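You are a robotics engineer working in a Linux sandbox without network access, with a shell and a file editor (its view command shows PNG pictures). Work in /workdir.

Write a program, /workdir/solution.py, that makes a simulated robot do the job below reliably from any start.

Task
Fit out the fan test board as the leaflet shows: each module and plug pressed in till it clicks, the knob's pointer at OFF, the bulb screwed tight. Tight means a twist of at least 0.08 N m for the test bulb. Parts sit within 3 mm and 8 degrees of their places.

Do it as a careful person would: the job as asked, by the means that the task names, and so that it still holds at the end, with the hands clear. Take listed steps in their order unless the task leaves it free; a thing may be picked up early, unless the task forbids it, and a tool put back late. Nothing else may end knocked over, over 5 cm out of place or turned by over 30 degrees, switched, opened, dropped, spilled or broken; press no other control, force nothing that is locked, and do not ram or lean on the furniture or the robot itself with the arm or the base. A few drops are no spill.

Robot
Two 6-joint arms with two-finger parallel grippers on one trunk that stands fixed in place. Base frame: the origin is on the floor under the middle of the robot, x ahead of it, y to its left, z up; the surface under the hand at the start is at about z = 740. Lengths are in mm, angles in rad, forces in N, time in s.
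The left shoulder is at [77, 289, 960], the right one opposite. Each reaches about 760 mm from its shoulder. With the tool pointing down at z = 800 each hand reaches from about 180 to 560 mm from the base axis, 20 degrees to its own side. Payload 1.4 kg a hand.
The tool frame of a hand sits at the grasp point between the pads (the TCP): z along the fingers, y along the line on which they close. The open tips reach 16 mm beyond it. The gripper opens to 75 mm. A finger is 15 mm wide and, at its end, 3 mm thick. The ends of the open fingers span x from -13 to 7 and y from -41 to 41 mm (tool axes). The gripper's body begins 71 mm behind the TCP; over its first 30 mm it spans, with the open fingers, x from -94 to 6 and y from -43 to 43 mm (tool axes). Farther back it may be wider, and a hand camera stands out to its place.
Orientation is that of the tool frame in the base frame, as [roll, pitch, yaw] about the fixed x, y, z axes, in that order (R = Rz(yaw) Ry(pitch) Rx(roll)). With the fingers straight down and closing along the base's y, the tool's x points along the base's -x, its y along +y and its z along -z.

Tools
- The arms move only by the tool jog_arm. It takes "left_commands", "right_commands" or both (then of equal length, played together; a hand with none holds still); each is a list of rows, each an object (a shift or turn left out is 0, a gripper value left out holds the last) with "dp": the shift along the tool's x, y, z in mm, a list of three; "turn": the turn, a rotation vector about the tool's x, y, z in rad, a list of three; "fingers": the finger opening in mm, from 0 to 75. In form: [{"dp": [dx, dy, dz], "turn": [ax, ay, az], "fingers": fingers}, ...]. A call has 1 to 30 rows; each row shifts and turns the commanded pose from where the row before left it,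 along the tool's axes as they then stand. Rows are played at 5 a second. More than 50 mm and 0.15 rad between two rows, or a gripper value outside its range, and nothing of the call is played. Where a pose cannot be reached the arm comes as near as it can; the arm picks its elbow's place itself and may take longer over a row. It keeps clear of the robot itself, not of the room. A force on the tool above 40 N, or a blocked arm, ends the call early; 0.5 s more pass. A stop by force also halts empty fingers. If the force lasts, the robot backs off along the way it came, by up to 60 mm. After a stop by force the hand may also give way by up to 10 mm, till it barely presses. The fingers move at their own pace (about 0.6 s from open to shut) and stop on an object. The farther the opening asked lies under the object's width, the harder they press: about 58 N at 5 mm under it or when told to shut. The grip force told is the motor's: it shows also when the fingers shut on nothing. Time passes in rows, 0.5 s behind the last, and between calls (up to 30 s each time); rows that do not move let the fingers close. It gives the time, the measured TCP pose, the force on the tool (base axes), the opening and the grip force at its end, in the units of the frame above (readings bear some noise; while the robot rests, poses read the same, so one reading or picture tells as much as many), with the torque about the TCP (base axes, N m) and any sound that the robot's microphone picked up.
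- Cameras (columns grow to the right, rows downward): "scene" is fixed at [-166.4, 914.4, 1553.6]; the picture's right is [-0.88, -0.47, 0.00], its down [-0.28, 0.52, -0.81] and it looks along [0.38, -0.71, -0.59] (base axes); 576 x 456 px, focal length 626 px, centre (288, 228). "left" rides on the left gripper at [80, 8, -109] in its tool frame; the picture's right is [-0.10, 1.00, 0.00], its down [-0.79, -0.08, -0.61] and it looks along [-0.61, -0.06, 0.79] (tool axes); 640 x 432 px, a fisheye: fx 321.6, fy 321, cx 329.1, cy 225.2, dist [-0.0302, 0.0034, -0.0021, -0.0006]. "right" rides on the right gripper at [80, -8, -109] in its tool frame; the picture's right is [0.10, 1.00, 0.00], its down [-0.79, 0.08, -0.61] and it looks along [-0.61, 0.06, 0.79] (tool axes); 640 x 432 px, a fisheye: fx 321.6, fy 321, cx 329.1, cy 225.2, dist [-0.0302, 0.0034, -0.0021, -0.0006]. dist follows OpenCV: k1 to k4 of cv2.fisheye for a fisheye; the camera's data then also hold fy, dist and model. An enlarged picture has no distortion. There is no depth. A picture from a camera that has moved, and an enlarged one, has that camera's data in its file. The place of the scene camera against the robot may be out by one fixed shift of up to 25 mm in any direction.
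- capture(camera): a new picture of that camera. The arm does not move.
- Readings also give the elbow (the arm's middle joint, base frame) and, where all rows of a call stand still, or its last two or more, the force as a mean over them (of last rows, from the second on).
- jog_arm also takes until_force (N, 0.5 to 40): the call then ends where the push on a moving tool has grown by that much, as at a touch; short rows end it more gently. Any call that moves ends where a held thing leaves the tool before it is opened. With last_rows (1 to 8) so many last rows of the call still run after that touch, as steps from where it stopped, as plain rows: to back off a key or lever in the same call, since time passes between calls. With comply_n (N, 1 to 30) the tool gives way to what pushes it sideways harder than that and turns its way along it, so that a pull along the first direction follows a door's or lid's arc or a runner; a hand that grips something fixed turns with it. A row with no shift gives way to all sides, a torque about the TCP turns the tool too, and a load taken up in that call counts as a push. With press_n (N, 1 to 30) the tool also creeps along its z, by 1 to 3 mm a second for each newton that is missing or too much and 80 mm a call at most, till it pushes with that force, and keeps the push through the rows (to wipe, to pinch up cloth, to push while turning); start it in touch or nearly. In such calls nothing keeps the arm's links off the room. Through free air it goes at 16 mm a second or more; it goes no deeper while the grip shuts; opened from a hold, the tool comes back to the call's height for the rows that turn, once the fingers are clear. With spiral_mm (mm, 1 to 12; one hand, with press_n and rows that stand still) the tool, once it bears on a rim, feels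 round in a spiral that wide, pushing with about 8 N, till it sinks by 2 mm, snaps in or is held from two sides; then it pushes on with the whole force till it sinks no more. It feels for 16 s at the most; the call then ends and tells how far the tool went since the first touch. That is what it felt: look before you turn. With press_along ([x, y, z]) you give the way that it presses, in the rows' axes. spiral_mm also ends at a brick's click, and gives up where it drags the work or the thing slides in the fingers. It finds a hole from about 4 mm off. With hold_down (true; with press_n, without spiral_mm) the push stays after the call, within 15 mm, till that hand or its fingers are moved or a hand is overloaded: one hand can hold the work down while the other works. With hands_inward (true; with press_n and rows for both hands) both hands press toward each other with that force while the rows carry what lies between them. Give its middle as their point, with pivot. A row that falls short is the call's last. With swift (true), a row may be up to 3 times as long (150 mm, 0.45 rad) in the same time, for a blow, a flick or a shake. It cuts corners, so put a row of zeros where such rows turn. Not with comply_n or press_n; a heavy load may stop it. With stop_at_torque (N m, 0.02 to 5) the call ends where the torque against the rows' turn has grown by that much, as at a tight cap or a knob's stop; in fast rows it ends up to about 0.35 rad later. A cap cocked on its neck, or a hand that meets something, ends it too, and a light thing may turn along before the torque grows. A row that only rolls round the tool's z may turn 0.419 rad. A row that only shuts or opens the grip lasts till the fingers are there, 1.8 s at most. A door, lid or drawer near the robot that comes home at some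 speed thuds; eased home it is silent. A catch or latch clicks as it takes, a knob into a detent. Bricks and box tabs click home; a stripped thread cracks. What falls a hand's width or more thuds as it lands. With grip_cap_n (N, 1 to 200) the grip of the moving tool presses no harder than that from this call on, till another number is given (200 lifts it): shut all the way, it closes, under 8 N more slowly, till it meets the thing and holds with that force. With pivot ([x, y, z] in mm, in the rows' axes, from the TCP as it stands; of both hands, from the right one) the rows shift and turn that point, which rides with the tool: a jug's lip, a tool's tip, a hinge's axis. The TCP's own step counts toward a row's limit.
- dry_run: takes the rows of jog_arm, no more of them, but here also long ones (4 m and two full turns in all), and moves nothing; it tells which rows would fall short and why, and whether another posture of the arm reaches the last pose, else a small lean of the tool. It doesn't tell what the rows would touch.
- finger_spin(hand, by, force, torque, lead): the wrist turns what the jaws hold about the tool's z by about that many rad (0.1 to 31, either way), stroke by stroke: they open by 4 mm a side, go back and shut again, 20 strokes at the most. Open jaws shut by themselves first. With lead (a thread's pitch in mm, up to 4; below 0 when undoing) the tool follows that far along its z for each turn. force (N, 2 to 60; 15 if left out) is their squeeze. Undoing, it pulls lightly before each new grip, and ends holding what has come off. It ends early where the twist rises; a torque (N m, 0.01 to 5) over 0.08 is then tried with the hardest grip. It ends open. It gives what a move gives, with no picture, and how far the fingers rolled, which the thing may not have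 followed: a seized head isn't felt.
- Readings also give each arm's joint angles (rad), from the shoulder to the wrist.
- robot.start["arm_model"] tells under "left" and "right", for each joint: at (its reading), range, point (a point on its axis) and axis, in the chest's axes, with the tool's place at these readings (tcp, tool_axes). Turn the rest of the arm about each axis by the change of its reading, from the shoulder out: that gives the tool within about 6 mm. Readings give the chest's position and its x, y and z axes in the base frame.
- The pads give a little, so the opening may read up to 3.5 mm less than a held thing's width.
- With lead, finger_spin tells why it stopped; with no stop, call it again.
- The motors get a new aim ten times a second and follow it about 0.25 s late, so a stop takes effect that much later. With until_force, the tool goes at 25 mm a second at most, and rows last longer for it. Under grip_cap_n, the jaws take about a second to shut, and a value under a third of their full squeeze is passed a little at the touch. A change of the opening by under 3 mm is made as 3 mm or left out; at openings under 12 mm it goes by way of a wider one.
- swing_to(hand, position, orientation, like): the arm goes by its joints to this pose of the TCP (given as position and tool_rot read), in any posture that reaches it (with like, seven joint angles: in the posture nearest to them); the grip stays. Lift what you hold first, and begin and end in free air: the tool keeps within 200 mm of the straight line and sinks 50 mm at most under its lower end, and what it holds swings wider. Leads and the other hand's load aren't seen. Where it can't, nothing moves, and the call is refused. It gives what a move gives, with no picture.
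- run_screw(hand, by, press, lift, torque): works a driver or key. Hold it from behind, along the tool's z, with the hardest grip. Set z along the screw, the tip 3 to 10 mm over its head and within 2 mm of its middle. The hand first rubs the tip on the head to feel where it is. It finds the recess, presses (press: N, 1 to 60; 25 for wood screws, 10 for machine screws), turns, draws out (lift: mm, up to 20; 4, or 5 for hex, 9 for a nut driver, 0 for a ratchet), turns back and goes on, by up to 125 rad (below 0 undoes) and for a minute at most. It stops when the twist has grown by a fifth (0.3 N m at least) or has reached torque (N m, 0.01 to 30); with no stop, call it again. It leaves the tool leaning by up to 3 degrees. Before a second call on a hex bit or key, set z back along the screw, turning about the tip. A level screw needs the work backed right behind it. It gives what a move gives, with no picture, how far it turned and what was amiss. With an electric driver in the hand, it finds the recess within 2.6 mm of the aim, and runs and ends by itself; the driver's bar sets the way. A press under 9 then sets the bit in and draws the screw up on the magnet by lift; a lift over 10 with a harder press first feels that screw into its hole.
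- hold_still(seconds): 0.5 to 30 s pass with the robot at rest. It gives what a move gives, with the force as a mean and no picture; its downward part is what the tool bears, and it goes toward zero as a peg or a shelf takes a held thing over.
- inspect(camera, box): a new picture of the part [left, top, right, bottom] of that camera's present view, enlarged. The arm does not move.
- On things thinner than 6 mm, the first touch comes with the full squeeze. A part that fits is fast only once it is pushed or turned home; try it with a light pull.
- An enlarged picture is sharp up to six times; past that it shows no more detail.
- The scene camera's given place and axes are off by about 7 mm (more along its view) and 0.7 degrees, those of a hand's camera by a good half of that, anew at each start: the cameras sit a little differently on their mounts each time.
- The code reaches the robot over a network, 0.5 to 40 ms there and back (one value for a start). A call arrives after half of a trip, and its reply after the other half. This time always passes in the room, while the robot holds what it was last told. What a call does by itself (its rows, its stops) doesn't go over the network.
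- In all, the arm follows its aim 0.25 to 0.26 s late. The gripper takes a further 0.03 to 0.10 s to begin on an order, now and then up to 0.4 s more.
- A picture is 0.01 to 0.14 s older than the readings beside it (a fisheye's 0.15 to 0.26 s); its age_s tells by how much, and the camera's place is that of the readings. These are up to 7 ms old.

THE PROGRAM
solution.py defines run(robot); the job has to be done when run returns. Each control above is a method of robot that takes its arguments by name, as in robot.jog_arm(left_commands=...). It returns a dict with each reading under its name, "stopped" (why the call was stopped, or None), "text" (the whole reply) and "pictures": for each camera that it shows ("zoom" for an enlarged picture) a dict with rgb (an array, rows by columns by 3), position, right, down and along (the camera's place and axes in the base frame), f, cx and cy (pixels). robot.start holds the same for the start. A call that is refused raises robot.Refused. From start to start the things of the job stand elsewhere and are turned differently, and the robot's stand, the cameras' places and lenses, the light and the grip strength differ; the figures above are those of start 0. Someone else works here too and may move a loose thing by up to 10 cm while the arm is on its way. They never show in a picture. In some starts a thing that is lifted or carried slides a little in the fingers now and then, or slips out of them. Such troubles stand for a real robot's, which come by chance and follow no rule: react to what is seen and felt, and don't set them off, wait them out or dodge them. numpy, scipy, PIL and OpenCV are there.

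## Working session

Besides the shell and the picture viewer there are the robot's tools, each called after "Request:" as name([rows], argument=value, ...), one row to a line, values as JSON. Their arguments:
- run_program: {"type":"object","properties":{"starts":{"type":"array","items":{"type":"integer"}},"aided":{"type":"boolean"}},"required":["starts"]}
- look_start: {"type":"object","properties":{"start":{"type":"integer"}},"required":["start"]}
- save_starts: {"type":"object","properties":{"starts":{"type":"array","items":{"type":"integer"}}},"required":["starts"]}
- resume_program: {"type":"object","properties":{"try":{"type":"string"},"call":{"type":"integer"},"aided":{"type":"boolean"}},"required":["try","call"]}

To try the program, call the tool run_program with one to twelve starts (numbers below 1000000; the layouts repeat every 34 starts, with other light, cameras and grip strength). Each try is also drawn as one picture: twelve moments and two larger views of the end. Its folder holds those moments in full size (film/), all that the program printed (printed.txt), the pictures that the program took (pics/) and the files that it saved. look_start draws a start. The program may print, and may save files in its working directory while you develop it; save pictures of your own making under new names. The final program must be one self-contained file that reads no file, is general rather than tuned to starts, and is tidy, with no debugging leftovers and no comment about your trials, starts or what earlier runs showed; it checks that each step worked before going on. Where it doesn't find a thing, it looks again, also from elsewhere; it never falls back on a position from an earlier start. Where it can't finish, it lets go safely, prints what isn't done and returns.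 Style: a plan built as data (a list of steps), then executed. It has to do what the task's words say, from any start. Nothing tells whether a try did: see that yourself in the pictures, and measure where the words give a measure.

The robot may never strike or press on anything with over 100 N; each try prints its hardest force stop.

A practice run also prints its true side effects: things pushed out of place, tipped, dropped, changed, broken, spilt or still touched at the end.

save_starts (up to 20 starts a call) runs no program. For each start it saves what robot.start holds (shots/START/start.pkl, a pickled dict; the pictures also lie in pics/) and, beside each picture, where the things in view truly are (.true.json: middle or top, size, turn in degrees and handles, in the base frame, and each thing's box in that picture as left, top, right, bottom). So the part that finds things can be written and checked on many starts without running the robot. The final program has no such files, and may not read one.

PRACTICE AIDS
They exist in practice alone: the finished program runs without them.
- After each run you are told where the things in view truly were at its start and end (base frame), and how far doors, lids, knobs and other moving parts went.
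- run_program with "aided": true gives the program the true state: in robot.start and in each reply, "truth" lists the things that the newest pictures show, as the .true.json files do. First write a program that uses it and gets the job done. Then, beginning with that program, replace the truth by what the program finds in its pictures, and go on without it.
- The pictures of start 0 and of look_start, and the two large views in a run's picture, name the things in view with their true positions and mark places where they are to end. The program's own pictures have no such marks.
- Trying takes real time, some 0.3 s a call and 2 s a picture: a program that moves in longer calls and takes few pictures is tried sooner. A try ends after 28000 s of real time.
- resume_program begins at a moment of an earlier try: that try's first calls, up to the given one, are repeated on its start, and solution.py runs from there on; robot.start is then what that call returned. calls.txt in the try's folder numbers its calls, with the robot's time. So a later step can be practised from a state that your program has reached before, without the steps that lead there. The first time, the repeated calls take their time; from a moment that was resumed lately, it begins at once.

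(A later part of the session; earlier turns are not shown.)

```bash
cd /workdir; cat src/00_head.py src/05_plan.py src/70_sight.py src/80_start.py src/90_main.py
```

```text
import math
from collections import Counter, namedtuple
from contextlib import suppress
from functools import cache, cached_property, partial

import cv2
import numpy as np
from scipy.sparse.csgraph import dijkstra
from scipy.spatial import ConvexHull
from scipy.spatial.distance import cdist
from scipy.spatial.transform import Rotation

cv2.setNumThreads(1)
OPPONENT = np.array([[0.33, 0.34, 0.33], [1.2, -1.2, 0], [-0.7, -0.7, 1.4]], np.float32)

# The leaflet's order: each part's kind, its place on the board, how high its foot ends above the plate, and how deep it goes in.
Step = namedtuple("Step", "kind x y z depth")
PLAN = [Step("bulb holder", -104, 35, -16, 16), Step("capacitor socket", -24, 35, -16, 16),
        Step("two-pin socket", 52, 35, -16, 16), Step("three-pin socket", 116, 35, -16, 16),
        Step("main switch", -116, -35, -16, 16), Step("fuse base", -80, -35, -16, 16), Step("pilot lamp", -44, -35, -16, 16),
        Step("rocker switch", -4, -35, -16, 16), Step("rocker switch", 27, -35, -16, 16), Step("rocker switch", 58, -35, -16, 16),
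        Step("fan regulator", 116, -35, -16, 16),
        Step("bulb", -104, 35, 11, 14),
        Step("fuse carrier", -80, -35, -2, 13), Step("knob", 116, -35, 11.5, 10.5),
        Step("capacitor", -43, 35, -1, 12), Step("capacitor", -5, 35, -1, 12),
        Step("neon tester", 52, 35, -5.2, 16.2), Step("three-pin plug", 116, 35, -5.3, 16.3)]


# ---------------------------------------------------------------- looking closely

def look(cell, arm, points):
    """A view of the points that knows what may hide them."""
    view, other = arm.shoot(points), cell.other(arm)
    view.covers = ([(t, 0.4) for t in cell.parts] + finger_covers(other.tool, other.gap, 3)
                   + [(t, -3.5 if t.kind in RACKS else -0.6) for t in cell.fixed if t.kind == "board" or t.kind in RACKS])
    return view


def surroundings(part, margin):
    return part.middle + grid([-1, 1], [-1, 1], [-1, 1]) * (0.6 * part.shape.radius + margin)


def register(cell, view):
    """Moves a view to where the board and its modules show it to be, and gives that motion."""
    A = adjoint(inv(view.camera) @ cell.board)
    box, modules = next(t for t in cell.fixed if t.kind == "board"), [t for t in cell.fitted if t.kind not in LOOSE]
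    fit = fit_shape([view], BOARD, cell.board, A.T @ stiffness(1.5, 0.3) @ A, 3.5, box, 900, modules)
    motion = cell.board @ inv(fit.pose) if fit.score > 0.35 else np.eye(4)
    trace("reg %.2f" % fit.score, deg6(offset(view.camera, motion @ view.camera)))  #dev
    view.move(motion)
    return motion


def vantage(cell, arm, points, distances, liking, but=None):
    """Sets the arm's camera where it sees most of the points, if it can; liking rates the directions to look from."""
    target, other = points.mean(0), cell.other(arm)
    q = cell.outlooks(arm, target, distances)
    eyes = (arm.model.tool(q) @ arm.model.mount)[:, :3, 3]
    merit = liking(unit(eyes - target)) - norm(eyes - target) / 400 - 0.15 * abs(q - arm.q).max(1)
    covers = finger_covers(other.tool, other.gap, 3) + [(t, 0.4) for t in cell.parts + cell.fixed if t.kind in (*SHAPES, "board")]
    centres, radii = cell.balls(other, other.q)
    for k in np.argsort(-merit)[:120]:
        free = (cdist(np.linspace(target, eyes[k], 12), centres[radii > 0]) - radii[radii > 0]).min() > 5
        merit[k] += 2 * free * unhidden(points, eyes[k], covers, but).mean()
    for k in np.argsort(-merit)[:3]:
        with suppress(Trouble):
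            cell.travel(arm, q[k], 0)
            trace("vantage %.2f" % merit[k], arm.hand, unit(eyes[k] - target), norm(eyes[k] - target).round())  #dev
            return True
    return False


def locate(cell, arm, part, way=np.zeros(3)):
    """Measures a part that lies in view, even if it has toppled or shifted, perhaps along way; one that isn't there is forgotten."""
    view = look(cell, arm, np.vstack([surroundings(part, 22), surroundings(part, 22) + way]))
    view.covers = [cover for cover in view.covers if cover[0] is not part]
    starts = frame(p=np.linspace(0 * way, way, 1 + int(norm(way) / 8))) @ part.pose
    fit = max((best_lie(view, part.kind, start, 7) for start in starts), key=lambda fit: fit.score)
    for usual in (True, False):
        if fit.score < 0.6:
            floor = max(apply(part.pose, part.shape.corners)[:, 2].min(), TABLE)
            merit, _, other = recognise(view, [part.kind], view.pixels(part.middle + way / 2), floor, usual)
            trace("  again %.2f: %.2f %.2f" % (fit.score, merit, other.score if other else 0))  #dev
            if merit > 0.33:
                other = best_lie(view, part.kind, other.pose, 3)
                fit = other if other.score > max(0.55, fit.score + 0.06) else fit
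    trace("locate %.2f shown %.2f" % (fit.score, fit.shown), deg6(offset(part.pose, fit.pose)))  #dev
    if fit.score < 0.45:
        cell.forget(part)
        raise Trouble(f"the {part.kind} isn't where it was")
    part.pose = fit.pose


def fit_held(arm, views, tool, turns=False):
    """Measures where the part sits in the fingers; with turns, also how it is turned.

    Edges of the board can pass for the part's, so it is taken to sit as it first did, unless it has clearly slid.
    """
    part, first = arm.part, arm.held if arm.first_held is None else arm.first_held
    A = adjoint(shift(z=-11) @ first)
    spread = np.linalg.inv(A.T @ stiffness((3, 0.8, 3), (1.2, 5, 1.2)) @ A)
    spread[5, 5] += 0.03 * (part.kind in ("knob", "capacitor"))
    prior = np.linalg.inv(spread)
    fit = fit_shape(views, part.shape, tool @ first, prior, 3.5, but=part)
    for least, slips in ((0.58, grid([-6, 0, 6], [0, 7], [-0.25, 0, 0.25])), (0.48, grid([-10, 0, 10], [-4, 4, 12], np.arange(-1.2, 1.3, 0.3)))):
        if fit.score < least:
            poses = tool @ shift(slips[:, 0], 0, slips[:, 1] + 11) @ frame(ry(slips[:, 2])) @ shift(z=-11) @ first
            fit = max([fit] + [fit_shape(views, part.shape, pose, prior, 5, but=part, most=120) for pose in poses],
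                      key=lambda other: other.score * min(other.shown + 0.6, 1) - 0.005 * norm(offset(other.pose, tool @ first) * np.repeat([1, 30], 3)))
    slid = arm.first_held is None or turns
    if not slid:
        steady = fit_shape(views, part.shape, tool @ first, 30 * prior, 1.2, but=part)
        slid = fit.score > steady.score + 0.08
        fit = fit if slid else steady
    if turns and part.kind in ROUND:
        fit = best_turn(views, part.kind, fit.pose, prior, part, 0.02)
    trace("held %.2f shown %.2f" % (fit.score, fit.shown), deg6(offset(arm.held, inv(tool) @ fit.pose)), "SLID" * (slid and arm.first_held is not None and not turns))  #dev
    if fit.score < 0.4:
        raise Trouble(f"the {part.kind} isn't seen in the fingers")
    arm.held, part.pose = inv(tool) @ fit.pose, fit.pose
    if slid:
        arm.first_held = arm.held


def check_held(cell, arm):
    fit_held(arm, [look(cell, arm, surroundings(arm.part, 15))], arm.tool)


def sight(cell, arm, watching):
    """Measures the held part against the board, and gives its pose in the frame of the tool as that reads."""
    part = arm.part
    views = [look(cell, eye, surroundings(part, 45)) for eye in [arm, cell.other(arm)][:1 + watching]]
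    tool = register(cell, views[0]) @ arm.tool
    part.pose = tool @ arm.held
    if watching:
        register(cell, views[1])
    fit_held(arm, views, tool, watching)
    return inv(arm.tool) @ part.pose


def watch(cell, arm):
    """Sets the other hand's camera where it sees the held part's foot from another side, if it can."""
    part = arm.part
    foot = part.shape.corners[part.shape.corners[:, 2] < 0.1]
    foot = apply(part.pose, foot[::1 + len(foot) // 8] - UP)
    own = unit(apply(arm.tool, arm.model.mount[:3, 3]) - foot.mean(0))
    return vantage(cell, cell.other(arm), np.vstack([foot, foot - 14 * UP * (part.pose[2, 3] > PLATE + 26)]), [190, 260, 340],
                   lambda rays: norm(np.cross(rays, own)) - 0.4 * abs(rays[:, 2] - 0.4))


def measure_seated(cell, arm, part, seat):
    """Measures a part that stands in its seat; gives its height over its goal, and the motion from true poses to the arm's readings."""
    view = look(cell, arm, surroundings(part, 45))
    motion, A, wobble = register(cell, view), adjoint(shift(z=-10)), 6 if part.kind == "bulb" else 0.7
    prior = A.T @ stiffness((0.4, 0.4, 4), (wobble, wobble, 1)) @ A
    goal, fit = nearest_twin(part, seat), Fit(None, 0, None, 0)
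    for leans in ([0], [-0.12, 0, 0.12]):
        if fit.score < 0.58:
            x, y, z = grid(leans, leans, np.arange(0, 13, 3)).T
            starts = goal @ shift(z=z + 10) @ frame(rx(x * wobble / 6) @ ry(y * wobble / 6)) @ shift(z=-10)
            fit = max((fit_shape([view], part.shape, start, prior, 2.5, but=part, most=160) for start in starts),
                      key=lambda fit: fit.score - 0.012 * abs(fit.pose - part.pose)[2, 3])
    trace("in seat %.2f shown %.2f" % (fit.score, fit.shown), deg6(offset(goal, fit.pose)))  #dev
    if fit.score < 0.35:
        if not cell.holder(part):
            cell.forget(part)
        raise Trouble(f"the {part.kind} isn't seen in its seat")
    part.pose = fit.pose
    return (fit.pose - goal)[2, 3], inv(motion)


# ---------------------------------------------------------------- getting to know the room

ABOVE_ALL = Thing("parts", np.eye(4), block((150, 900), (-900, 900), (700, 820)))
SURVEY = [(side, x, y) for side, rows in ((-1, (-30, -220, -410)), (1, (-70, 130, 320))) for k, y in enumerate(rows)
          for x in (-165, 10, 190)[::1 - 2 * (k % 2)]]


def find_board(view):
    """Fits the board to a view, in which it may lie anywhere on the table."""
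    low, step = np.array([250, -350]), 2.5
    uv = view.pixels(at(grid(np.arange(low[0], 850, step), np.arange(low[1], 400, step)), PLATE)).reshape(240, 300, 2)
    top = np.float32(cv2.remap(view.rgb, np.float32(uv), None, cv2.INTER_LINEAR).min(2))
    best = (-np.inf, None)
    for yaw, scale in grid(np.radians(np.arange(-114, -65, 4)), [0.92, 1, 1.08]):
        template = np.zeros((96, 144), np.float32)
        for corners, value in [(PLATE_OUTLINE, 1)] + [(rect(w - 3.6, 40.4, x, y), 0) for x, y, w in WINDOWS]:
            uv = (corners @ rz(yaw)[:2, :2].T * scale / step + [48, 72])[:, ::-1]
            cv2.fillConvexPoly(template, np.int32(uv * 8), value, shift=3)
        _, value, _, (u, v) = cv2.minMaxLoc(cv2.matchTemplate(top, template - cv2.GaussianBlur(template, (0, 0), 8), cv2.TM_CCORR))
        if value > best[0]:
            best = value, frame(rz(yaw), [*(low + step * np.array([v + 48, u + 72])), PLATE])
    fits = [fit_shape([view], BOARD, best[1] @ shift(*near), stiffness(25, 5), 12) for near in grid([-8, 0, 8], [-8, 0, 8])]
    return fit_shape([view], BOARD, max(fits, key=lambda fit: fit.score).pose, stiffness(25, 5), 2, most=600)


def first_look(cell):
    """Finds the board roughly, from high up."""
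    cell.fixed = [BEAM, Thing("all", shift(z=40), ABOVE_ALL.shape), Thing("far", np.eye(4), block((620, 900), (-900, 900), (700, 1050)))]
    for arm in cell.arms:
        arm.anchor()
    for arm in cell.arms:
        cell.park(cell.other(arm))
        cell.travel(arm, arm.reach(pointing([380, 110 * arm.side, 1020], -0.25 * arm.side, 0.45)), 0)
        fit = find_board(arm.shoot(at(grid([330, 720], [-250, 280]), PLATE)))
        trace("board %.2f" % fit.score, fit.pose[:3, 3].round())  #dev
        if fit.score > 0.5:
            cell.board = frame(rz(heading(fit.pose[:3, 0])), [*fit.pose[:2, 3], PLATE])
            cell.fixed = [Thing(t.kind, t.pose, t.shape, t.pad + 25) for t in furniture(cell.board)[1:] + [ABOVE_ALL]] + [BEAM]
            return
    raise Trouble("the board isn't seen")


def sight_board(cell, arm):
    """Looks at the board in nine postures that differ widely, and takes the camera's white from its plate."""
    cell.park(cell.other(arm))
    q = np.vstack([cell.outlooks(arm, apply(cell.board, [-x * arm.side, 0, 0]), [270, 340]) for x in (0, 70)])
    q, weights = q[arm.model.tool(q)[:, 2, 2] < -0.7], np.array([2, 1.5, 1, 1.3, 1.5, 0.8])
    todo, sightings, colours = [np.argmin(abs(q - q.mean(0)) @ weights)], [], []
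    while len(todo) < 9:
        todo.append(cdist(q * weights, q[todo] * weights).min(1).argmax())
    while todo:
        with suppress(Trouble):
            cell.travel(arm, q[todo.pop(abs(q[todo] - arm.q).max(1).argmin())], 0)
            view = arm.shoot(apply(cell.board, at(PLATE_OUTLINE * 1.1, 0)))
            fit = find_board(view)
            if fit.score > 0.55:
                sightings.append(Sighting(arm.hand, arm.q, inv(view.camera) @ fit.pose, fit.information))
                plate = apply(fit.pose, at(grid(np.arange(-120, 140, 20), [-3, 3]), 0))
                colours += [view.rgb[v, u] for u, v in view.pixels(plate[view.shows(plate)]).astype(int)]
    if len(sightings) < 5:
        raise Trouble(f"the {arm.hand} camera can't make out the board")
    arm.white = np.median(colours, 0) / np.median(colours, 0).mean()
    return sightings


def overlook(cell, arm, place, radius=140):
    """A view of the table round a place, from above, in a list that is empty if the arm can't get there."""
    cell.park(cell.other(arm))
    points, distances = at(circle(radius, *place[:2], 12), TABLE + 15), 0.8 * radius + np.array([208, 258])
    return [arm.shoot(points)] if vantage(cell, arm, (points + points.mean(0)) / 2, distances, lambda rays: -0.012 * radius * norm(rays[:, :2])) else []


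def survey(cell):
    return [view for side, x, y in SURVEY for view in overlook(cell, cell.arms[side < 0], cell.board[:2, 3] + [x, y])]


def missing(cell):
    return list((Counter(step.kind for step in PLAN) - Counter(part.kind for part in cell.parts)).elements())


def take_stock(cell, views, least):
    """Adds the missing parts that show in the views with at least so much credit: first as they usually lie, then in any way."""
    for usual in (True, False):
        if missing(cell):
            found = find_parts(views, missing(cell), cell.board, cell.fixed + cell.parts, usual, least, cell.ghosts)
            cell.parts += found
            trace("found", len(found), [(t.kind, t.middle.round().tolist()) for t in found if len(found) < 5], "missing", missing(cell))  #dev


def set_up(cell):
    """Calibrates both arms on the board, and finds the racks and the parts."""
    first_look(cell)
    sightings = [sighting for arm in cell.arms for sighting in sight_board(cell, arm)]
    models, cell.board = calibrate(sightings, cell.board)
    for arm in cell.arms:
        arm.model = models[arm.hand]
    R = np.array([twist_of(inv(cell.board) @ models[s.hand].tool(s.q) @ models[s.hand].mount @ s.seen) for s in sightings])  #dev
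    trace(len(sightings), "rms", deg6(R.std(0)), cell.board[:2, 3].round(1), np.degrees(heading(cell.board[:3, 0])).round(1))  #dev
    cell.fixed = furniture(cell.board) + [ABOVE_ALL]
    views = survey(cell)
    cell.fixed = furniture(cell.board) + find_racks(views, cell.board)
    take_stock(cell, views, 0.5)


def search(cell):
    """Looks for the parts whose places aren't known: round where one was last seen, and then all over the table."""
    if cell.last_seen is not None:
        place, cell.last_seen, views = cell.last_seen, None, []
        arms = sorted(cell.arms, key=lambda arm: -arm.side * place[1])
        for arm, radius, least in zip(arms * 2, (140, 140, 55, 55), (0.54, 0.54, 0.52, 0.5)):
            views += overlook(cell, arm, place, radius)
            take_stock(cell, views, least)
            if not missing(cell):
                return
    take_stock(cell, survey(cell), 0.46)


# ---------------------------------------------------------------- the job

def seat_of(cell, step):
    return Seat(cell.board @ shift(step.x, step.y, step.z), step.depth)


def step_of(part):
    return next(step for step in PLAN if step.kind == part.kind)


def shut_in(cell):
    """A loose part that could be taken much better now than when the board has filled up, or None."""
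    for part in cell.parts:
        if part not in cell.fitted + cell.at_hand:
            last = max(k for k, step in enumerate(PLAN) if step.kind == part.kind)
            then = cell.fixed + [Thing(step.kind, seat_of(cell, step).pose) for step in PLAN[:last]]
            tools, widths, _, _ = grasps(part.kind)
            if min(grip_costs(then, arm, part.pose @ tools, widths).min() for arm in cell.arms) > 4:
                late = fetch_grip(cell, part, then).cost
                trace("late", part.kind, "%.1f" % (FETCH - late))  #dev
                if late > FETCH - 1.5 and late > min(fetch_grip(cell, part, cell.fixed + cell.fitted).cost, FETCH) + 0.4:
                    return part
            cell.at_hand.append(part)
    return None


def fetch(cell, part, step):
    """Picks up the part, or first one that is in the way of it; or pushes it out of a corner."""
    for turns_left in (2, 1, 0):
        wanted = part.kind == step.kind
        choose = partial(Prospects(cell, part, seat_of(cell, step if wanted else step_of(part))).best_grip, wanted)
        grip = choose()
        others = [other for other in cell.parts if other is not part and other not in cell.fitted]
        if grip.cost < FETCH - 1.2 or not (others and turns_left):
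            break
        bare = fetch_grip(cell, part, cell.fixed + cell.fitted)
        trace("tight", part.kind, "%.1f bare %.1f" % (FETCH - grip.cost, FETCH - bare.cost))  #dev
        if bare.cost > min(grip.cost - 0.5, FETCH + 0.5):
            break
        balls = arm_balls(bare.arm.model, bare.arm.reach(bare.pose), bare.width + 5)
        part = min(others, key=lambda other: clearance(*balls, [other]))
    if grip.cost < FETCH + 0.3:
        take(cell, part, grip, choose)
    else:
        shove(cell, part)


def lay_aside(cell, arm):
    place = Prospects(cell, arm.part, seat_of(cell, step_of(arm.part))).best_place(arm)[1]
    if place is None:
        raise Trouble(f"no place for the {arm.part.kind}")
    put_down(cell, arm, place)


def carry(cell, arm, seat):
    """Takes the held part to its seat, or else to the other hand or to the table for a better grip."""
    part, prospects = arm.part, Prospects(cell, arm.part, seat)
    options = [(seatings(cell, arm, seat)[1].min() + 3 * arm.strikes, partial(enter, cell, arm, seat))]
    if options[0][0] > REGRIP + 1:
        cost, grip, pose = prospects.best_meeting(arm)
        options.append((cost + arm.strikes ** 2, partial(hand_over, cell, arm, grip, pose)))
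        if cost > HAND_OVER + 2.5 or part.pose[2, 2] > 0.9 or arm.strikes:
            cost, pose = prospects.best_place(arm)
            options.append((cost, partial(put_down, cell, arm, pose)))
    cost, action = min(options, key=lambda option: option[0])
    trace("carry", ["%s %.1f" % (a.func.__name__, c) for c, a in options])  #dev
    if np.isinf(cost):
        raise Trouble(f"no way on with the {part.kind}")
    action()


def advance(cell, step):
    """Makes the next move of a step, going by where things are now; tells whether the step is done."""
    seat = seat_of(cell, step)
    parts = [part for part in cell.parts if part.kind == step.kind and part not in cell.fitted]
    part = min(parts, key=lambda part: (not cell.holder(part), not in_seat(part, seat), part.middle[0]), default=None)
    busy = next((arm for arm in cell.arms if arm.part), None)
    if busy and busy.part is not part:
        lay_aside(cell, busy)
    elif part and in_seat(part, seat):
        if part.kind == "bulb":
            screw_tight(cell, part, seat)
        if cell.holder(part) or cell.clicks < cell.due:
            press_home(cell, part, seat)
        part.pose = nearest_twin(part, seat)
        cell.fitted.append(part)
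    elif busy:
        carry(cell, busy, seat)
    elif part is None or cell.last_seen is not None:
        search(cell)
        if step.kind in missing(cell):
            raise Trouble(f"the {step.kind} isn't found")
    else:
        fetch(cell, shut_in(cell) or part, step)
    return part in cell.fitted


def recover(cell):
    """Frees the hands after a trouble; a part that has slipped out is forgotten."""
    cell.shun()
    for arm in sorted(cell.arms, key=lambda arm: arm.part is not None):
        with suppress(Trouble):
            if arm.slipped:
                cell.forget(arm.part)
                arm.part = None
            arm.strikes += 1
            if cell.room(arm, arm.q) < 12:
                if not arm.part:
                    arm.grip(arm.gap + 8)
                withdraw(arm)


def perform(cell, step):
    """Sees one step through, move by move, and starts afresh from wherever things are after a trouble."""
    troubles, cell.shunned, cell.tried = 0, [], None
    cell.due = cell.clicks + (step.kind != "bulb")
    trace("=====", step.kind)  #dev
    for _ in range(60):
        try:
            if advance(cell, step):
                return
        except Trouble as trouble:
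            print(f"{step.kind}: {trouble}")
            recover(cell)
            troubles += 1
            if troubles == 12:
                break
    raise Trouble(f"the {step.kind} couldn't be fitted")


def stand_down(cell):
    """Sets down what a hand still holds and takes both arms back."""
    for arm in cell.arms:
        with suppress(Trouble):
            if arm.part:
                lay_aside(cell, arm)
        with suppress(Trouble):
            cell.park(arm)


def run(robot):
    cell = Cell(robot)
    try:
        set_up(cell)
        for step in PLAN:
            perform(cell, step)
        print("All parts are fitted.")
    except Trouble as trouble:
        print(f"Stopped: {trouble}. Not done: {', '.join(step.kind for step in PLAN[len(cell.fitted):])}.")
    stand_down(cell)
```

```bash
cd /workdir; cat src/35_kinematics.py src/50_arm.py src/60_cell.py
```

```text
# ---------------------------------------------------------------- the arms' geometry

SIDES = {"left": 1, "right": -1}
DOWN = np.diag([-1.0, 1.0, -1.0])
JOINT_LOW = np.array([-2.5, -1.45, 0.5, -1.49, 0.1, -2.01])
JOINT_HIGH = np.array([1.12, 1.98, 2.95, 1.49, 3.04, 2.01])
FOREARM, FOREARM_RISE = math.hypot(245, 60), math.atan2(60, 245)
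GEAR_GIVE = np.radians([0, 0.05, 0, 0.31, 0.88, 0])


def chain(side, q):
    """The tool's pose, and a point and the axis of each joint, at the joint angles q."""
    R1 = rz(-side * q[..., 0])
    R2, R3, R4 = (R1 @ ry(q[..., 1:k + 2].sum(-1) - k * np.pi / 2) for k in range(3))
    R6 = R4 @ rx(side * (q[..., 4] - np.pi / 2)) @ rz(side * q[..., 5])
    p1 = np.broadcast_to([60, 300.0 * side, 960], R1.shape[:-1])
    p2 = p1 + 20 * R1[..., 0]
    p3 = p2 + 264 * R2[..., 2]
    p4 = p3 + R3 @ [245, 0, 60]
    p5 = p4 - 74 * R4[..., 2]
    axes = [-side * R1[..., 2], R1[..., 1], R1[..., 1], R1[..., 1], side * R4[..., 0], side * R6[..., 2]]
    return frame(R6 @ DOWN, p5 + R6 @ [-44, 0, -166.3]), np.stack([p1, p2, p3, p4, p5, p5], -2), np.stack(axes, -2)


def angles(side, T):
    """The joint angles, elbow up, that give the tool's pose T; NaN beyond the arm's length."""
    wrist = apply(T, [-44, 0, -166.3]) - [60, 300.0 * side, 960]
    bearing = heading(wrist)
    R = rz(-bearing) @ T[..., :3, :3] @ DOWN
    pitch, roll = np.arctan2(R[..., 0, 2], R[..., 2, 2]), -np.arcsin(np.clip(R[..., 1, 2], -1, 1))
    spin = heading((rx(-roll) @ ry(-pitch) @ R)[..., 0])
    out, up = norm(wrist[..., :2]) - 20 + 74 * np.sin(pitch), wrist[..., 2] + 74 * np.cos(pitch)
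    cosine = (out * out + up * up - 264 ** 2 - FOREARM ** 2) / (2 * 264 * FOREARM)
    bend = np.arccos(np.where(abs(cosine) < 1, cosine, np.nan))
    shoulder = np.arctan2(out, up) - np.arctan2(FOREARM * np.sin(bend), 264 + FOREARM * cosine)
    elbow = bend + FOREARM_RISE
    return np.stack([-side * bearing, shoulder, elbow, wrap(pitch - shoulder - elbow + np.pi), side * roll + np.pi / 2, side * spin], -1)


def jacobian(side, q, point=(0, 0, 0)):
    """How a point of the tool's frame shifts, and the tool turns, with each joint."""
    T, points, axes = chain(side, q)
    return np.concatenate([np.cross(axes, apply(T, point)[..., None, :] - points), axes], -1).swapaxes(-1, -2)


def load(side, q):
    """The torques (N m) of the arm's own weight."""
    T, points, axes = chain(side, q)
    weights = np.triu(np.tile([0, 1.4, 1.0, 0.47, 0.4, 0.8], (6, 1))) * 9.81e-3
    centres = np.concatenate([(points[..., :-1, :] + points[..., 1:, :]) / 2, apply(T, [[-38, 0, -100]])], -2)
    moments = weights @ centres - weights.sum(1)[:, None] * points
    return axes[..., 1] * moments[..., 0] - axes[..., 0] * moments[..., 1]


def sag(side, q):
    """How far the gears give under that weight."""
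    torque = load(side, q)
    return GEAR_GIVE * torque + np.radians([0, 0, 0, 0.11, 0, 0]) * np.tanh(torque / 0.05)


def pointing(position, yaw=0.0, tilt=0.0):
    """A tool pose with the fingers closing level, leaning by tilt from straight down towards yaw."""
    return frame(rz(yaw) @ ry(-tilt) @ DOWN, position)


class Calibration:
    """What lies between an arm's readings and the truth: joint zeros, camera mount and base."""

    SPREAD = np.r_[np.radians([1.5, 1, 1, 3, 1.5, 1.5]), 1.5, 1.5, 5, np.radians([0.3] * 3), 3, 3, 5, np.radians([0.4, 0.5])]

    def __init__(self, side, errors=np.zeros(17)):
        self.side, self.errors = side, errors
        right, along = unit(np.array([-0.0979 * side, 0.9952, 0])), unit(np.array([-0.6095, -0.06 * side, 0.7905]))
        down = unit(np.cross(along, right))
        self.mount = frame(np.c_[np.cross(down, along), down, along], [80, 8 * side, -109.3]) @ twist(errors[6:12])
        shoulder = shift(60, 300 * side, 960)
        self.base = shoulder @ twist(np.r_[errors[12:16], errors[16] + math.radians(-1.2), 0]) @ inv(shoulder)

    def tool(self, q):
        return self.base @ chain(self.side, q + self.errors[:6] + sag(self.side, q))[0]

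    def joints(self, T):
        """The joint readings at which the tool truly has the pose T; NaN out of reach."""
        q = angles(self.side, inv(self.base) @ T) - self.errors[:6]
        q = q - sag(self.side, q)
        return np.where(((q > JOINT_LOW) & (q < JOINT_HIGH)).all(-1, keepdims=True), q, np.nan)


Sighting = namedtuple("Sighting", "hand q seen information")


def calibrate(sightings, board):
    """Fits both arms' errors and the level board's pose to sightings of the board."""
    def misfit(hand, errors, moved):
        model = Calibration(SIDES[hand], errors)
        q, seen = (np.array([s[k] for s in sightings if s.hand == hand]) for k in (1, 2))
        return twist_of(inv(model.tool(q) @ model.mount @ seen) @ board @ frame(rz(moved[3]), moved[:3]))

    x, step, slop = np.zeros(38), 1e-5, np.radians([0.08, 0.04, 0.04, 0.04, 0.05, 0.05])
    spread = np.r_[Calibration.SPREAD, Calibration.SPREAD, 100, 100, 1e-3, 1]
    for _ in range(5):
        normal, push = np.diag(1 / spread ** 2), -x / spread ** 2
        for k, hand in enumerate(SIDES):
            index = np.r_[np.arange(17) + 17 * k, 34:38]
            r = np.stack([misfit(hand, y[:17], y[17:]) for y in x[index] + np.vstack([np.zeros(21), np.eye(21) * step])], -1)
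            for s, off, J in zip([s for s in sightings if s.hand == hand], r[..., 0], (r[..., 1:] - r[..., :1]) / step):
                W = np.linalg.inv(np.linalg.inv(s.information) + J[:, :6] * slop ** 2 @ J[:, :6].T)
                W = W / (1 + off @ W @ off / 12)
                normal[np.ix_(index, index)] += J.T @ W @ J
                push[index] -= J.T @ W @ off
        x = x + np.linalg.solve(normal, push)
    models = {hand: Calibration(side, x[17 * k:17 * k + 17]) for k, (hand, side) in enumerate(SIDES.items())}
    return models, board @ frame(rz(x[37]), x[34:37])


# ---------------------------------------------------------------- moving an arm

JOINT_DRAG = np.radians([0.55, 0.66, 0.3, 1.15, 1.25, 0.9])
LOAD_DRAG = np.radians([0, 0.105, 0.13, 0.2, 0.2, 0])
LOAD_DROOP = np.radians([0, 0.028, 0.035, 0, 0, 0])
JOINT_STICK = np.radians([0.3, 0.2, 0.15, 0.8, 0.6, 0.6])
NUDGE_GAIN = np.array([0.65, 1, 1, 0.52, 0.48, 0.5])
JOINT_LAG = np.array([0.06, 0.06, 0.06, 0.15, 0.15, 0.15])
JOINT_SPRING = np.array([80, 80, 80, 10, 10, 10])
GEAR_PLAY = np.radians([0.18, 0, 0, 0, 0, 0])
ROW_TIME, ROW_GRAIN = 0.2, np.repeat([0.1, 1e-4], 3)


class Trouble(Exception):
    """A step didn't go as it should."""


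class Arm:
    """One arm with its hand and camera. Poses are true ones, joint angles are as they read at ease."""

    def __init__(self, robot, hand):
        self.robot, self.hand, self.side = robot, hand, SIDES[hand]
        self.model = Calibration(self.side)
        self.lens, self.white = robot.start["pictures"][hand], np.ones(3)
        self.q = self.command = self.read(robot.start)
        self.flank, self.more_drag, self.more_droop = np.zeros((3, 6))
        self.stick = np.array([JOINT_STICK, JOINT_STICK])
        self.gap, self.reply = robot.start[hand + "_grip_width"], robot.start
        self.told = chain(self.side, self.q)[0]
        self.part, self.held, self.first_held = None, np.eye(4), None
        self.pinched, self.strikes, self.clicks = 0.0, 0, 0

    def read(self, reply):
        """The joint angles that agree best with the joint and the tool readings."""
        q = np.delete(np.array(reply[self.hand + "_joint angles"], float), 2)
        told = frame(Rotation.from_euler("xyz", reply[self.hand + "_tool_rot"]).as_matrix(), reply[self.hand + "_position"])
        weights = np.array([3.3] * 3 + [1100] * 3)
        J = jacobian(self.side, q) * weights[:, None]
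        return q + np.linalg.solve(J.T @ J + np.eye(6) * 1700 ** 2, J.T @ (offset(chain(self.side, q)[0], told) * weights))

    def note(self, reply, idle=False):
        """Takes in a reply. Motors that pull read ahead of their links; idle joints are known to have stayed."""
        q = self.read(reply)
        lead = self.command - self.holding(q)
        q = q - GEAR_PLAY * np.tanh(lead / math.radians(0.16)) - GEAR_GIVE * JOINT_SPRING * lead
        self.q = np.where(idle & (abs(q - self.q) < math.radians(0.15)), self.q, q)
        self.gap, self.reply = reply[self.hand + "_grip_width"], reply
        self.listen(reply)
        if self.part:
            self.part.pose = self.tool @ self.held

    def listen(self, reply):
        """Counts the parts that are heard to snap in, less those that pop out again."""
        sounds = str(reply.get("heard"))
        self.clicks += sounds.count("snap") - sounds.count("pop")

    @property
    def tool(self):
        return self.model.tool(self.q)

    @property
    def slipped(self):
        return self.part is not None and self.gap < self.pinched - 7

    def slopes(self, point):
        """How a point of the tool's frame shifts, and the tool turns, with each joint."""
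        return jacobian(self.side, self.q + self.model.errors[:6], point)

    def drag(self, q):
        """How far each joint trails its command."""
        return JOINT_DRAG + LOAD_DRAG * abs(load(self.side, q))

    def holding(self, q):
        """The command under which the joints rest at q with no pull either way."""
        weight = 8e-9 * self.part.shape.volume if self.part else 0
        return q - LOAD_DROOP * load(self.side, q) - self.more_droop + weight * jacobian(self.side, q, (0, 0, 20))[..., 2, :] / JOINT_SPRING

    def pushing(self, q, force, point=(0, 0, 8)):
        """The command under which the tool, held at q, presses down with force N through a point of its frame."""
        levers = jacobian(self.side, q + self.model.errors[:6], point)[..., 2, :] / 1000
        return self.holding(q) - force * levers * (1 / JOINT_SPRING + GEAR_GIVE)

    def resting(self, q, way):
        """The command that holds q with the play taken up on the flank that the last motion, which went this way, has left."""
        self.flank = np.where(abs(way) > 0.5, np.sign(way), self.flank)
        return self.holding(q) + 1.9 * GEAR_PLAY * self.flank

    def reach(self, T):
        q = self.model.joints(T)
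        if np.isnan(q).any():
            raise Trouble("out of reach")
        return q

    def row(self, pose):
        """The row that takes the robot's commanded pose to pose. The robot rounds it, which mustn't add up."""
        step = (twist_of(inv(self.told) @ pose) / ROW_GRAIN).round() * ROW_GRAIN
        self.told = self.told @ twist(step)
        return {"dp": step[:3].tolist(), "turn": step[3:].tolist()}

    def send(self, commands, fingers=None, idle=False, **options):
        """Plays joint commands, a row each, or more where a row would be too long."""
        commands = np.array([self.command, *commands])
        poses = chain(self.side, commands)[0]
        steps = twist_of(inv(poses[:-1]) @ poses[1:])
        counts = 1 + np.maximum(norm(steps[:, :3]) / 43, norm(steps[:, 3:]) / 0.13).astype(int)
        commands = np.vstack([np.linspace(a, b, n + 1)[1:] for a, b, n in zip(commands, commands[1:], counts)])
        for batch in np.array_split(commands, math.ceil(len(commands) / 30)):
            rows = [self.row(pose) for pose in chain(self.side, batch)[0]]
            if fingers is not None:
                rows[0]["fingers"] = float(fingers)
            reply = self.robot.jog_arm(**{self.hand + "_commands": rows}, **options)
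            fault = reply["stopped"] or ("out of reach" in reply["text"] and "it can't go there")
            self.command = self.holding(self.read(reply)) if fault else batch[-1]
            self.note(reply, idle)
            if fault:
                self.anchor()
                raise Trouble(f"the {self.hand} arm was stopped: {fault}")
            if self.slipped:
                raise Trouble(f"the {self.part.kind} has slipped out")

    def anchor(self):
        """Sets the robot's commanded pose, which rows only shift and turn, to a known one where the arm is."""
        self.command = self.holding(self.q)
        T = chain(self.side, self.command)[0]
        position, angles = T[:3, 3].round(1), Rotation.from_matrix(T[:3, :3]).as_euler("xyz").round(4)
        self.told = frame(Rotation.from_euler("xyz", angles).as_matrix(), position)
        with suppress(self.robot.Refused):
            self.note(self.robot.swing_to(hand=self.hand, position=position.tolist(), orientation=angles.tolist(),
                                          like=np.insert(self.command, 2, 0).tolist()))

    def follow(self, path, speed, fingers=None, force=0):
        """Runs along joint angles that are given closely, leading the joints by their friction and lag, and pressing down with force N."""
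        poses = chain(self.side, path)[0]
        steps = twist_of(inv(poses[:-1]) @ poses[1:])
        length = np.r_[0, np.cumsum(np.max([norm(steps[:, :3]), 330 * norm(steps[:, 3:]), 260 * abs(np.diff(path, axis=0)).max(1)], 0))]
        count = 3 + int(length[-1] / (speed * ROW_TIME))
        strides = np.minimum(np.minimum(np.arange(count), np.arange(count)[::-1]) + 0.7, 3)
        marks = np.r_[0, np.cumsum(strides)] / strides.sum() * length[-1]
        path = np.array([np.interp(marks, length, column) for column in path.T]).T
        rate = np.diff(path, axis=0) / ROW_TIME
        way = np.tanh(np.diff(path, axis=0) / strides[:, None] * strides.sum() / math.radians(0.2))
        commands = self.pushing(path[1:], force) + way * (self.drag(path[1:]) + self.more_drag)
        commands[:-1] += (rate[:-1] + rate[1:]) / 2 * JOINT_LAG
        self.send([*commands, commands[-1], self.resting(path[-1], way[-1])], fingers)
        if speed > 35 and not force:
            self.learn(way[-1] * (abs(way[-1]) > 0.9), path[-1], 0.2)

    def glide(self, goal, speed=60.0, fingers=None):
        """Moves the tool straight to the pose goal."""
        self.follow(self.reach(between(self.tool, goal, np.linspace(0, 1, 12))), speed, fingers)

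    def learn(self, way, goal, rate):
        """Takes a shortfall in free air as a sign of more friction, or of a pull against that way."""
        short = rate / 2 * np.clip(way * (goal - self.q), -0.006, 0.006)
        self.more_drag = np.clip(self.more_drag + short, -0.3 * JOINT_DRAG - 0.002, 0.4 * JOINT_DRAG + 0.002)
        self.more_droop = np.clip(self.more_droop - way * short, -0.005, 0.005)

    def nudge(self, step):
        """Turns joints by small angles against their friction: shoulder and elbow by a steady pull, the others by a pulse."""
        way, before = np.sign(step) * (abs(step) > math.radians(0.04)), self.q
        entries, steady = ((way > 0) * 1, np.arange(6)), (way != 0) & (NUDGE_GAIN == 1)
        kick = self.holding(before) + way * (self.drag(before) + self.stick[entries] + abs(step) / NUDGE_GAIN)
        pull, kick = np.where(steady, kick, self.resting(before, 0 * way)), np.where(way != 0, kick, self.resting(before, 0 * way))
        self.send([pull] * (2 if steady.any() else 0) + [kick] + [self.resting(before + way * abs(step), way)] * 2, idle=way == 0)
        moved = way * (self.q - before)
        lesson = np.clip(0.5 * (abs(step) - moved) / NUDGE_GAIN + 0.002 * (moved < 0.0006), -0.006, 0.006)
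        self.stick[entries] = np.clip(self.stick[entries] + abs(way) * lesson, JOINT_STICK - 0.01, JOINT_STICK + 0.018)

    def settle(self, goal, held=np.eye(4), mm=(0.7, 0.7, 1.2), degrees=(1, 1, 0.8), tries=6, slant=(0, 0)):
        """Nudges the arm till the frame held, given in the tool's, is at goal within mm and degrees along the base's axes.

        With slant, the goal shifts sideways by so much for each mm that the frame is too high.
        """
        weights = np.diag(1 / np.r_[mm, np.radians(degrees)])
        weights[:2, 2] = -np.divide(slant, mm[:2])
        for attempt in range(tries + 1):
            off = weights @ offset(self.tool @ held, goal)
            if abs(off).max() < 1 or attempt == tries:
                return abs(off).max()
            J = weights @ self.slopes(held[:3, 3])
            for joints in ([3], [4], [3, 4], [3, 4, 5], [0, 3, 4, 5], [1, 3, 4, 5], [2, 3, 4, 5], [0, 1, 3, 4, 5], range(6)):
                step = np.zeros(6)
                step[joints] = np.linalg.solve(J[:, joints].T @ J[:, joints] + np.eye(len(joints)) * 30 ** 2, J[:, joints].T @ off)
                if abs(off - J @ step).max() < 0.7:
                    break
            self.nudge(step)

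    def grip(self, opening, force=200):
        self.send([self.command], np.clip(opening, 0, 75), grip_cap_n=force)

    def shoot(self, points):
        """An enlarged picture that takes in the points, as far as the camera sees them."""
        c = apply(inv(self.tool @ self.model.mount), points)
        aside = np.minimum(np.arctan2(norm(c[:, :2]), c[:, 2]), 0.8)
        uv = unit(c[:, :2]) * (aside * self.lens["f"])[:, None] + [self.lens["cx"], self.lens["cy"]]
        size = np.array(self.lens["rgb"].shape[1::-1])
        low = np.clip(uv.min(0), 0, size - 40)
        box = np.r_[low, np.clip(uv.max(0), low + 40, size)].round().astype(int)
        reply = self.robot.inspect(camera=self.hand, box=box.tolist())
        self.listen(reply)
        return View(reply["pictures"]["zoom"], self.tool @ self.model.mount, finger_covers(self.tool, self.gap, 1.0), self.white)


def lazy_route(nodes, passable):
    """The shortest way from the first node to the second, trying only the links that it would take."""
    cost, tried = cdist(nodes * [1.6, 1.6, 1.2, 1, 1, 1], nodes * [1.6, 1.6, 1.2, 1, 1, 1]) + 0.5, set()
    for _ in range(150):
        before = dijkstra(cost, indices=1, return_predecessors=True)[1]
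        if before[0] < 0:
            break
        way = [0]
        while way[-1] != 1:
            way.append(before[way[-1]])
        for a, b in zip(way, way[1:]):
            if (a, b) not in tried and not passable(nodes[a], nodes[b]):
                cost[a, b] = cost[b, a] = 0
                break
            tried.add((a, b))
        else:
            return way
    return None


# ---------------------------------------------------------------- both arms in the room

SIGHT = unit(np.array([-0.3, 0, 0.95]))


class Cell:
    """The two arms, what they hold and what stands round them."""

    def __init__(self, robot):
        self.arms = [Arm(robot, hand) for hand in SIDES]
        self.board, self.fixed, self.parts, self.fitted = np.eye(4), [], [], []
        self.last_seen, self.tried, self.shunned, self.at_hand, self.ghosts = None, None, [], [], []
        self.due = 0
        self.rng = np.random.default_rng(0)

    @property
    def clicks(self):
        return sum(arm.clicks for arm in self.arms)

    def other(self, arm):
        return self.arms[arm is self.arms[0]]

    def around(self, part):
        return [t for t in self.fixed + self.parts if t is not part]

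    def holder(self, part):
        return next((arm for arm in self.arms if arm.part is part), None)

    def forget(self, part):
        self.parts.remove(part)
        self.last_seen = part.middle
        self.ghosts.append(part.middle)

    def shun(self):
        """Takes note that the last grip didn't lead anywhere."""
        self.shunned += [self.tried] * (self.tried is not None)

    def balls(self, arm, q, gap=None):
        centres, radii = arm_balls(arm.model, q, arm.gap if gap is None else gap)
        if arm.part:
            corners = arm.part.shape.corners[::1 + len(arm.part.shape.corners) // 40]
            centres = np.concatenate([centres, apply(arm.model.tool(q) @ arm.held, corners)], -2)
            radii = np.r_[radii, np.zeros(len(corners))]
        return centres, radii

    def room(self, arm, q, gap=None):
        """How near the arm comes to anything, at each of the joint angles q."""
        balls, other = self.balls(arm, q, gap), self.other(arm)
        return np.minimum(clearance(*balls, self.around(arm.part)), apart(*balls, *self.balls(other, other.q)) - 12)

    def travel(self, arm, goal, fingers=None):
        """Takes the arm to the joint angles goal, on a way that keeps clear of everything."""
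        gap = arm.gap if fingers is None else max(fingers, arm.gap)
        ends = np.array([arm.q, goal])
        tight, tools = self.room(arm, ends, gap), arm.model.tool(ends)

        def passable(growth, a, b):
            q = np.linspace(a, b, 3 + int(abs(b - a).max() / 0.035))
            away = cdist(arm.model.tool(q)[:, :3, 3], tools[:, :3, 3]) + 150 * cdist(q, ends)
            return (self.room(arm, q, gap) > np.minimum((tight - 1 + growth * away).min(1), 22)).all()

        lifts = np.array([shift(z=up) @ T @ shift(z=-back) for T in tools for up, back in grid([0, 30, 70, 120, 180], [0, 50])[1:]])
        hubs = arm.model.joints(pointing(self.rng.uniform([250, -150, 950], [480, 330, 1060], (40, 3)) * [1, arm.side, 1],
                                         self.rng.uniform(-1.5, 1.5, 40), self.rng.uniform(0, 0.7, 40)))
        nodes = np.vstack([arm.model.joints(lifts), hubs, ends + [0.2, 0, 0, 0, 0, 0]])
        nodes = nodes[np.isfinite(nodes).all(1)]
        nodes = np.vstack([ends, nodes[self.room(arm, nodes, gap) > min(8, *tight)]])
        way = next(filter(None, (lazy_route(nodes, partial(passable, growth)) for growth in (0.12, 0.05, 0))), None)
        if way is None:
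            raise Trouble("no clear way")
        for node in nodes[way[1:]]:
            arm.follow(np.linspace(arm.q, node, 12), 180, fingers)

    def park(self, arm):
        home = np.radians([-20 if arm.side > 0 else -5, -20, 111, 76, 90, 0])
        if abs(arm.q - home).max() > 0.05:
            self.travel(arm, home)
            arm.anchor()

    def outlooks(self, arm, target, distances):
        """Joint angles, clear of everything, from which the arm's camera sees the target past the fingers."""
        yaw, tilt, distance = grid(np.radians(np.arange(-165, 180, 15)), np.radians(np.arange(-30, 61, 10)), distances).T
        q = arm.model.joints(pointing(target, yaw, tilt) @ frame(p=-np.outer(distance, SIGHT) - arm.model.mount[:3, 3]))
        q = q[q[:, 2] > 0.65]
        return q[self.room(arm, q) > 25]
```

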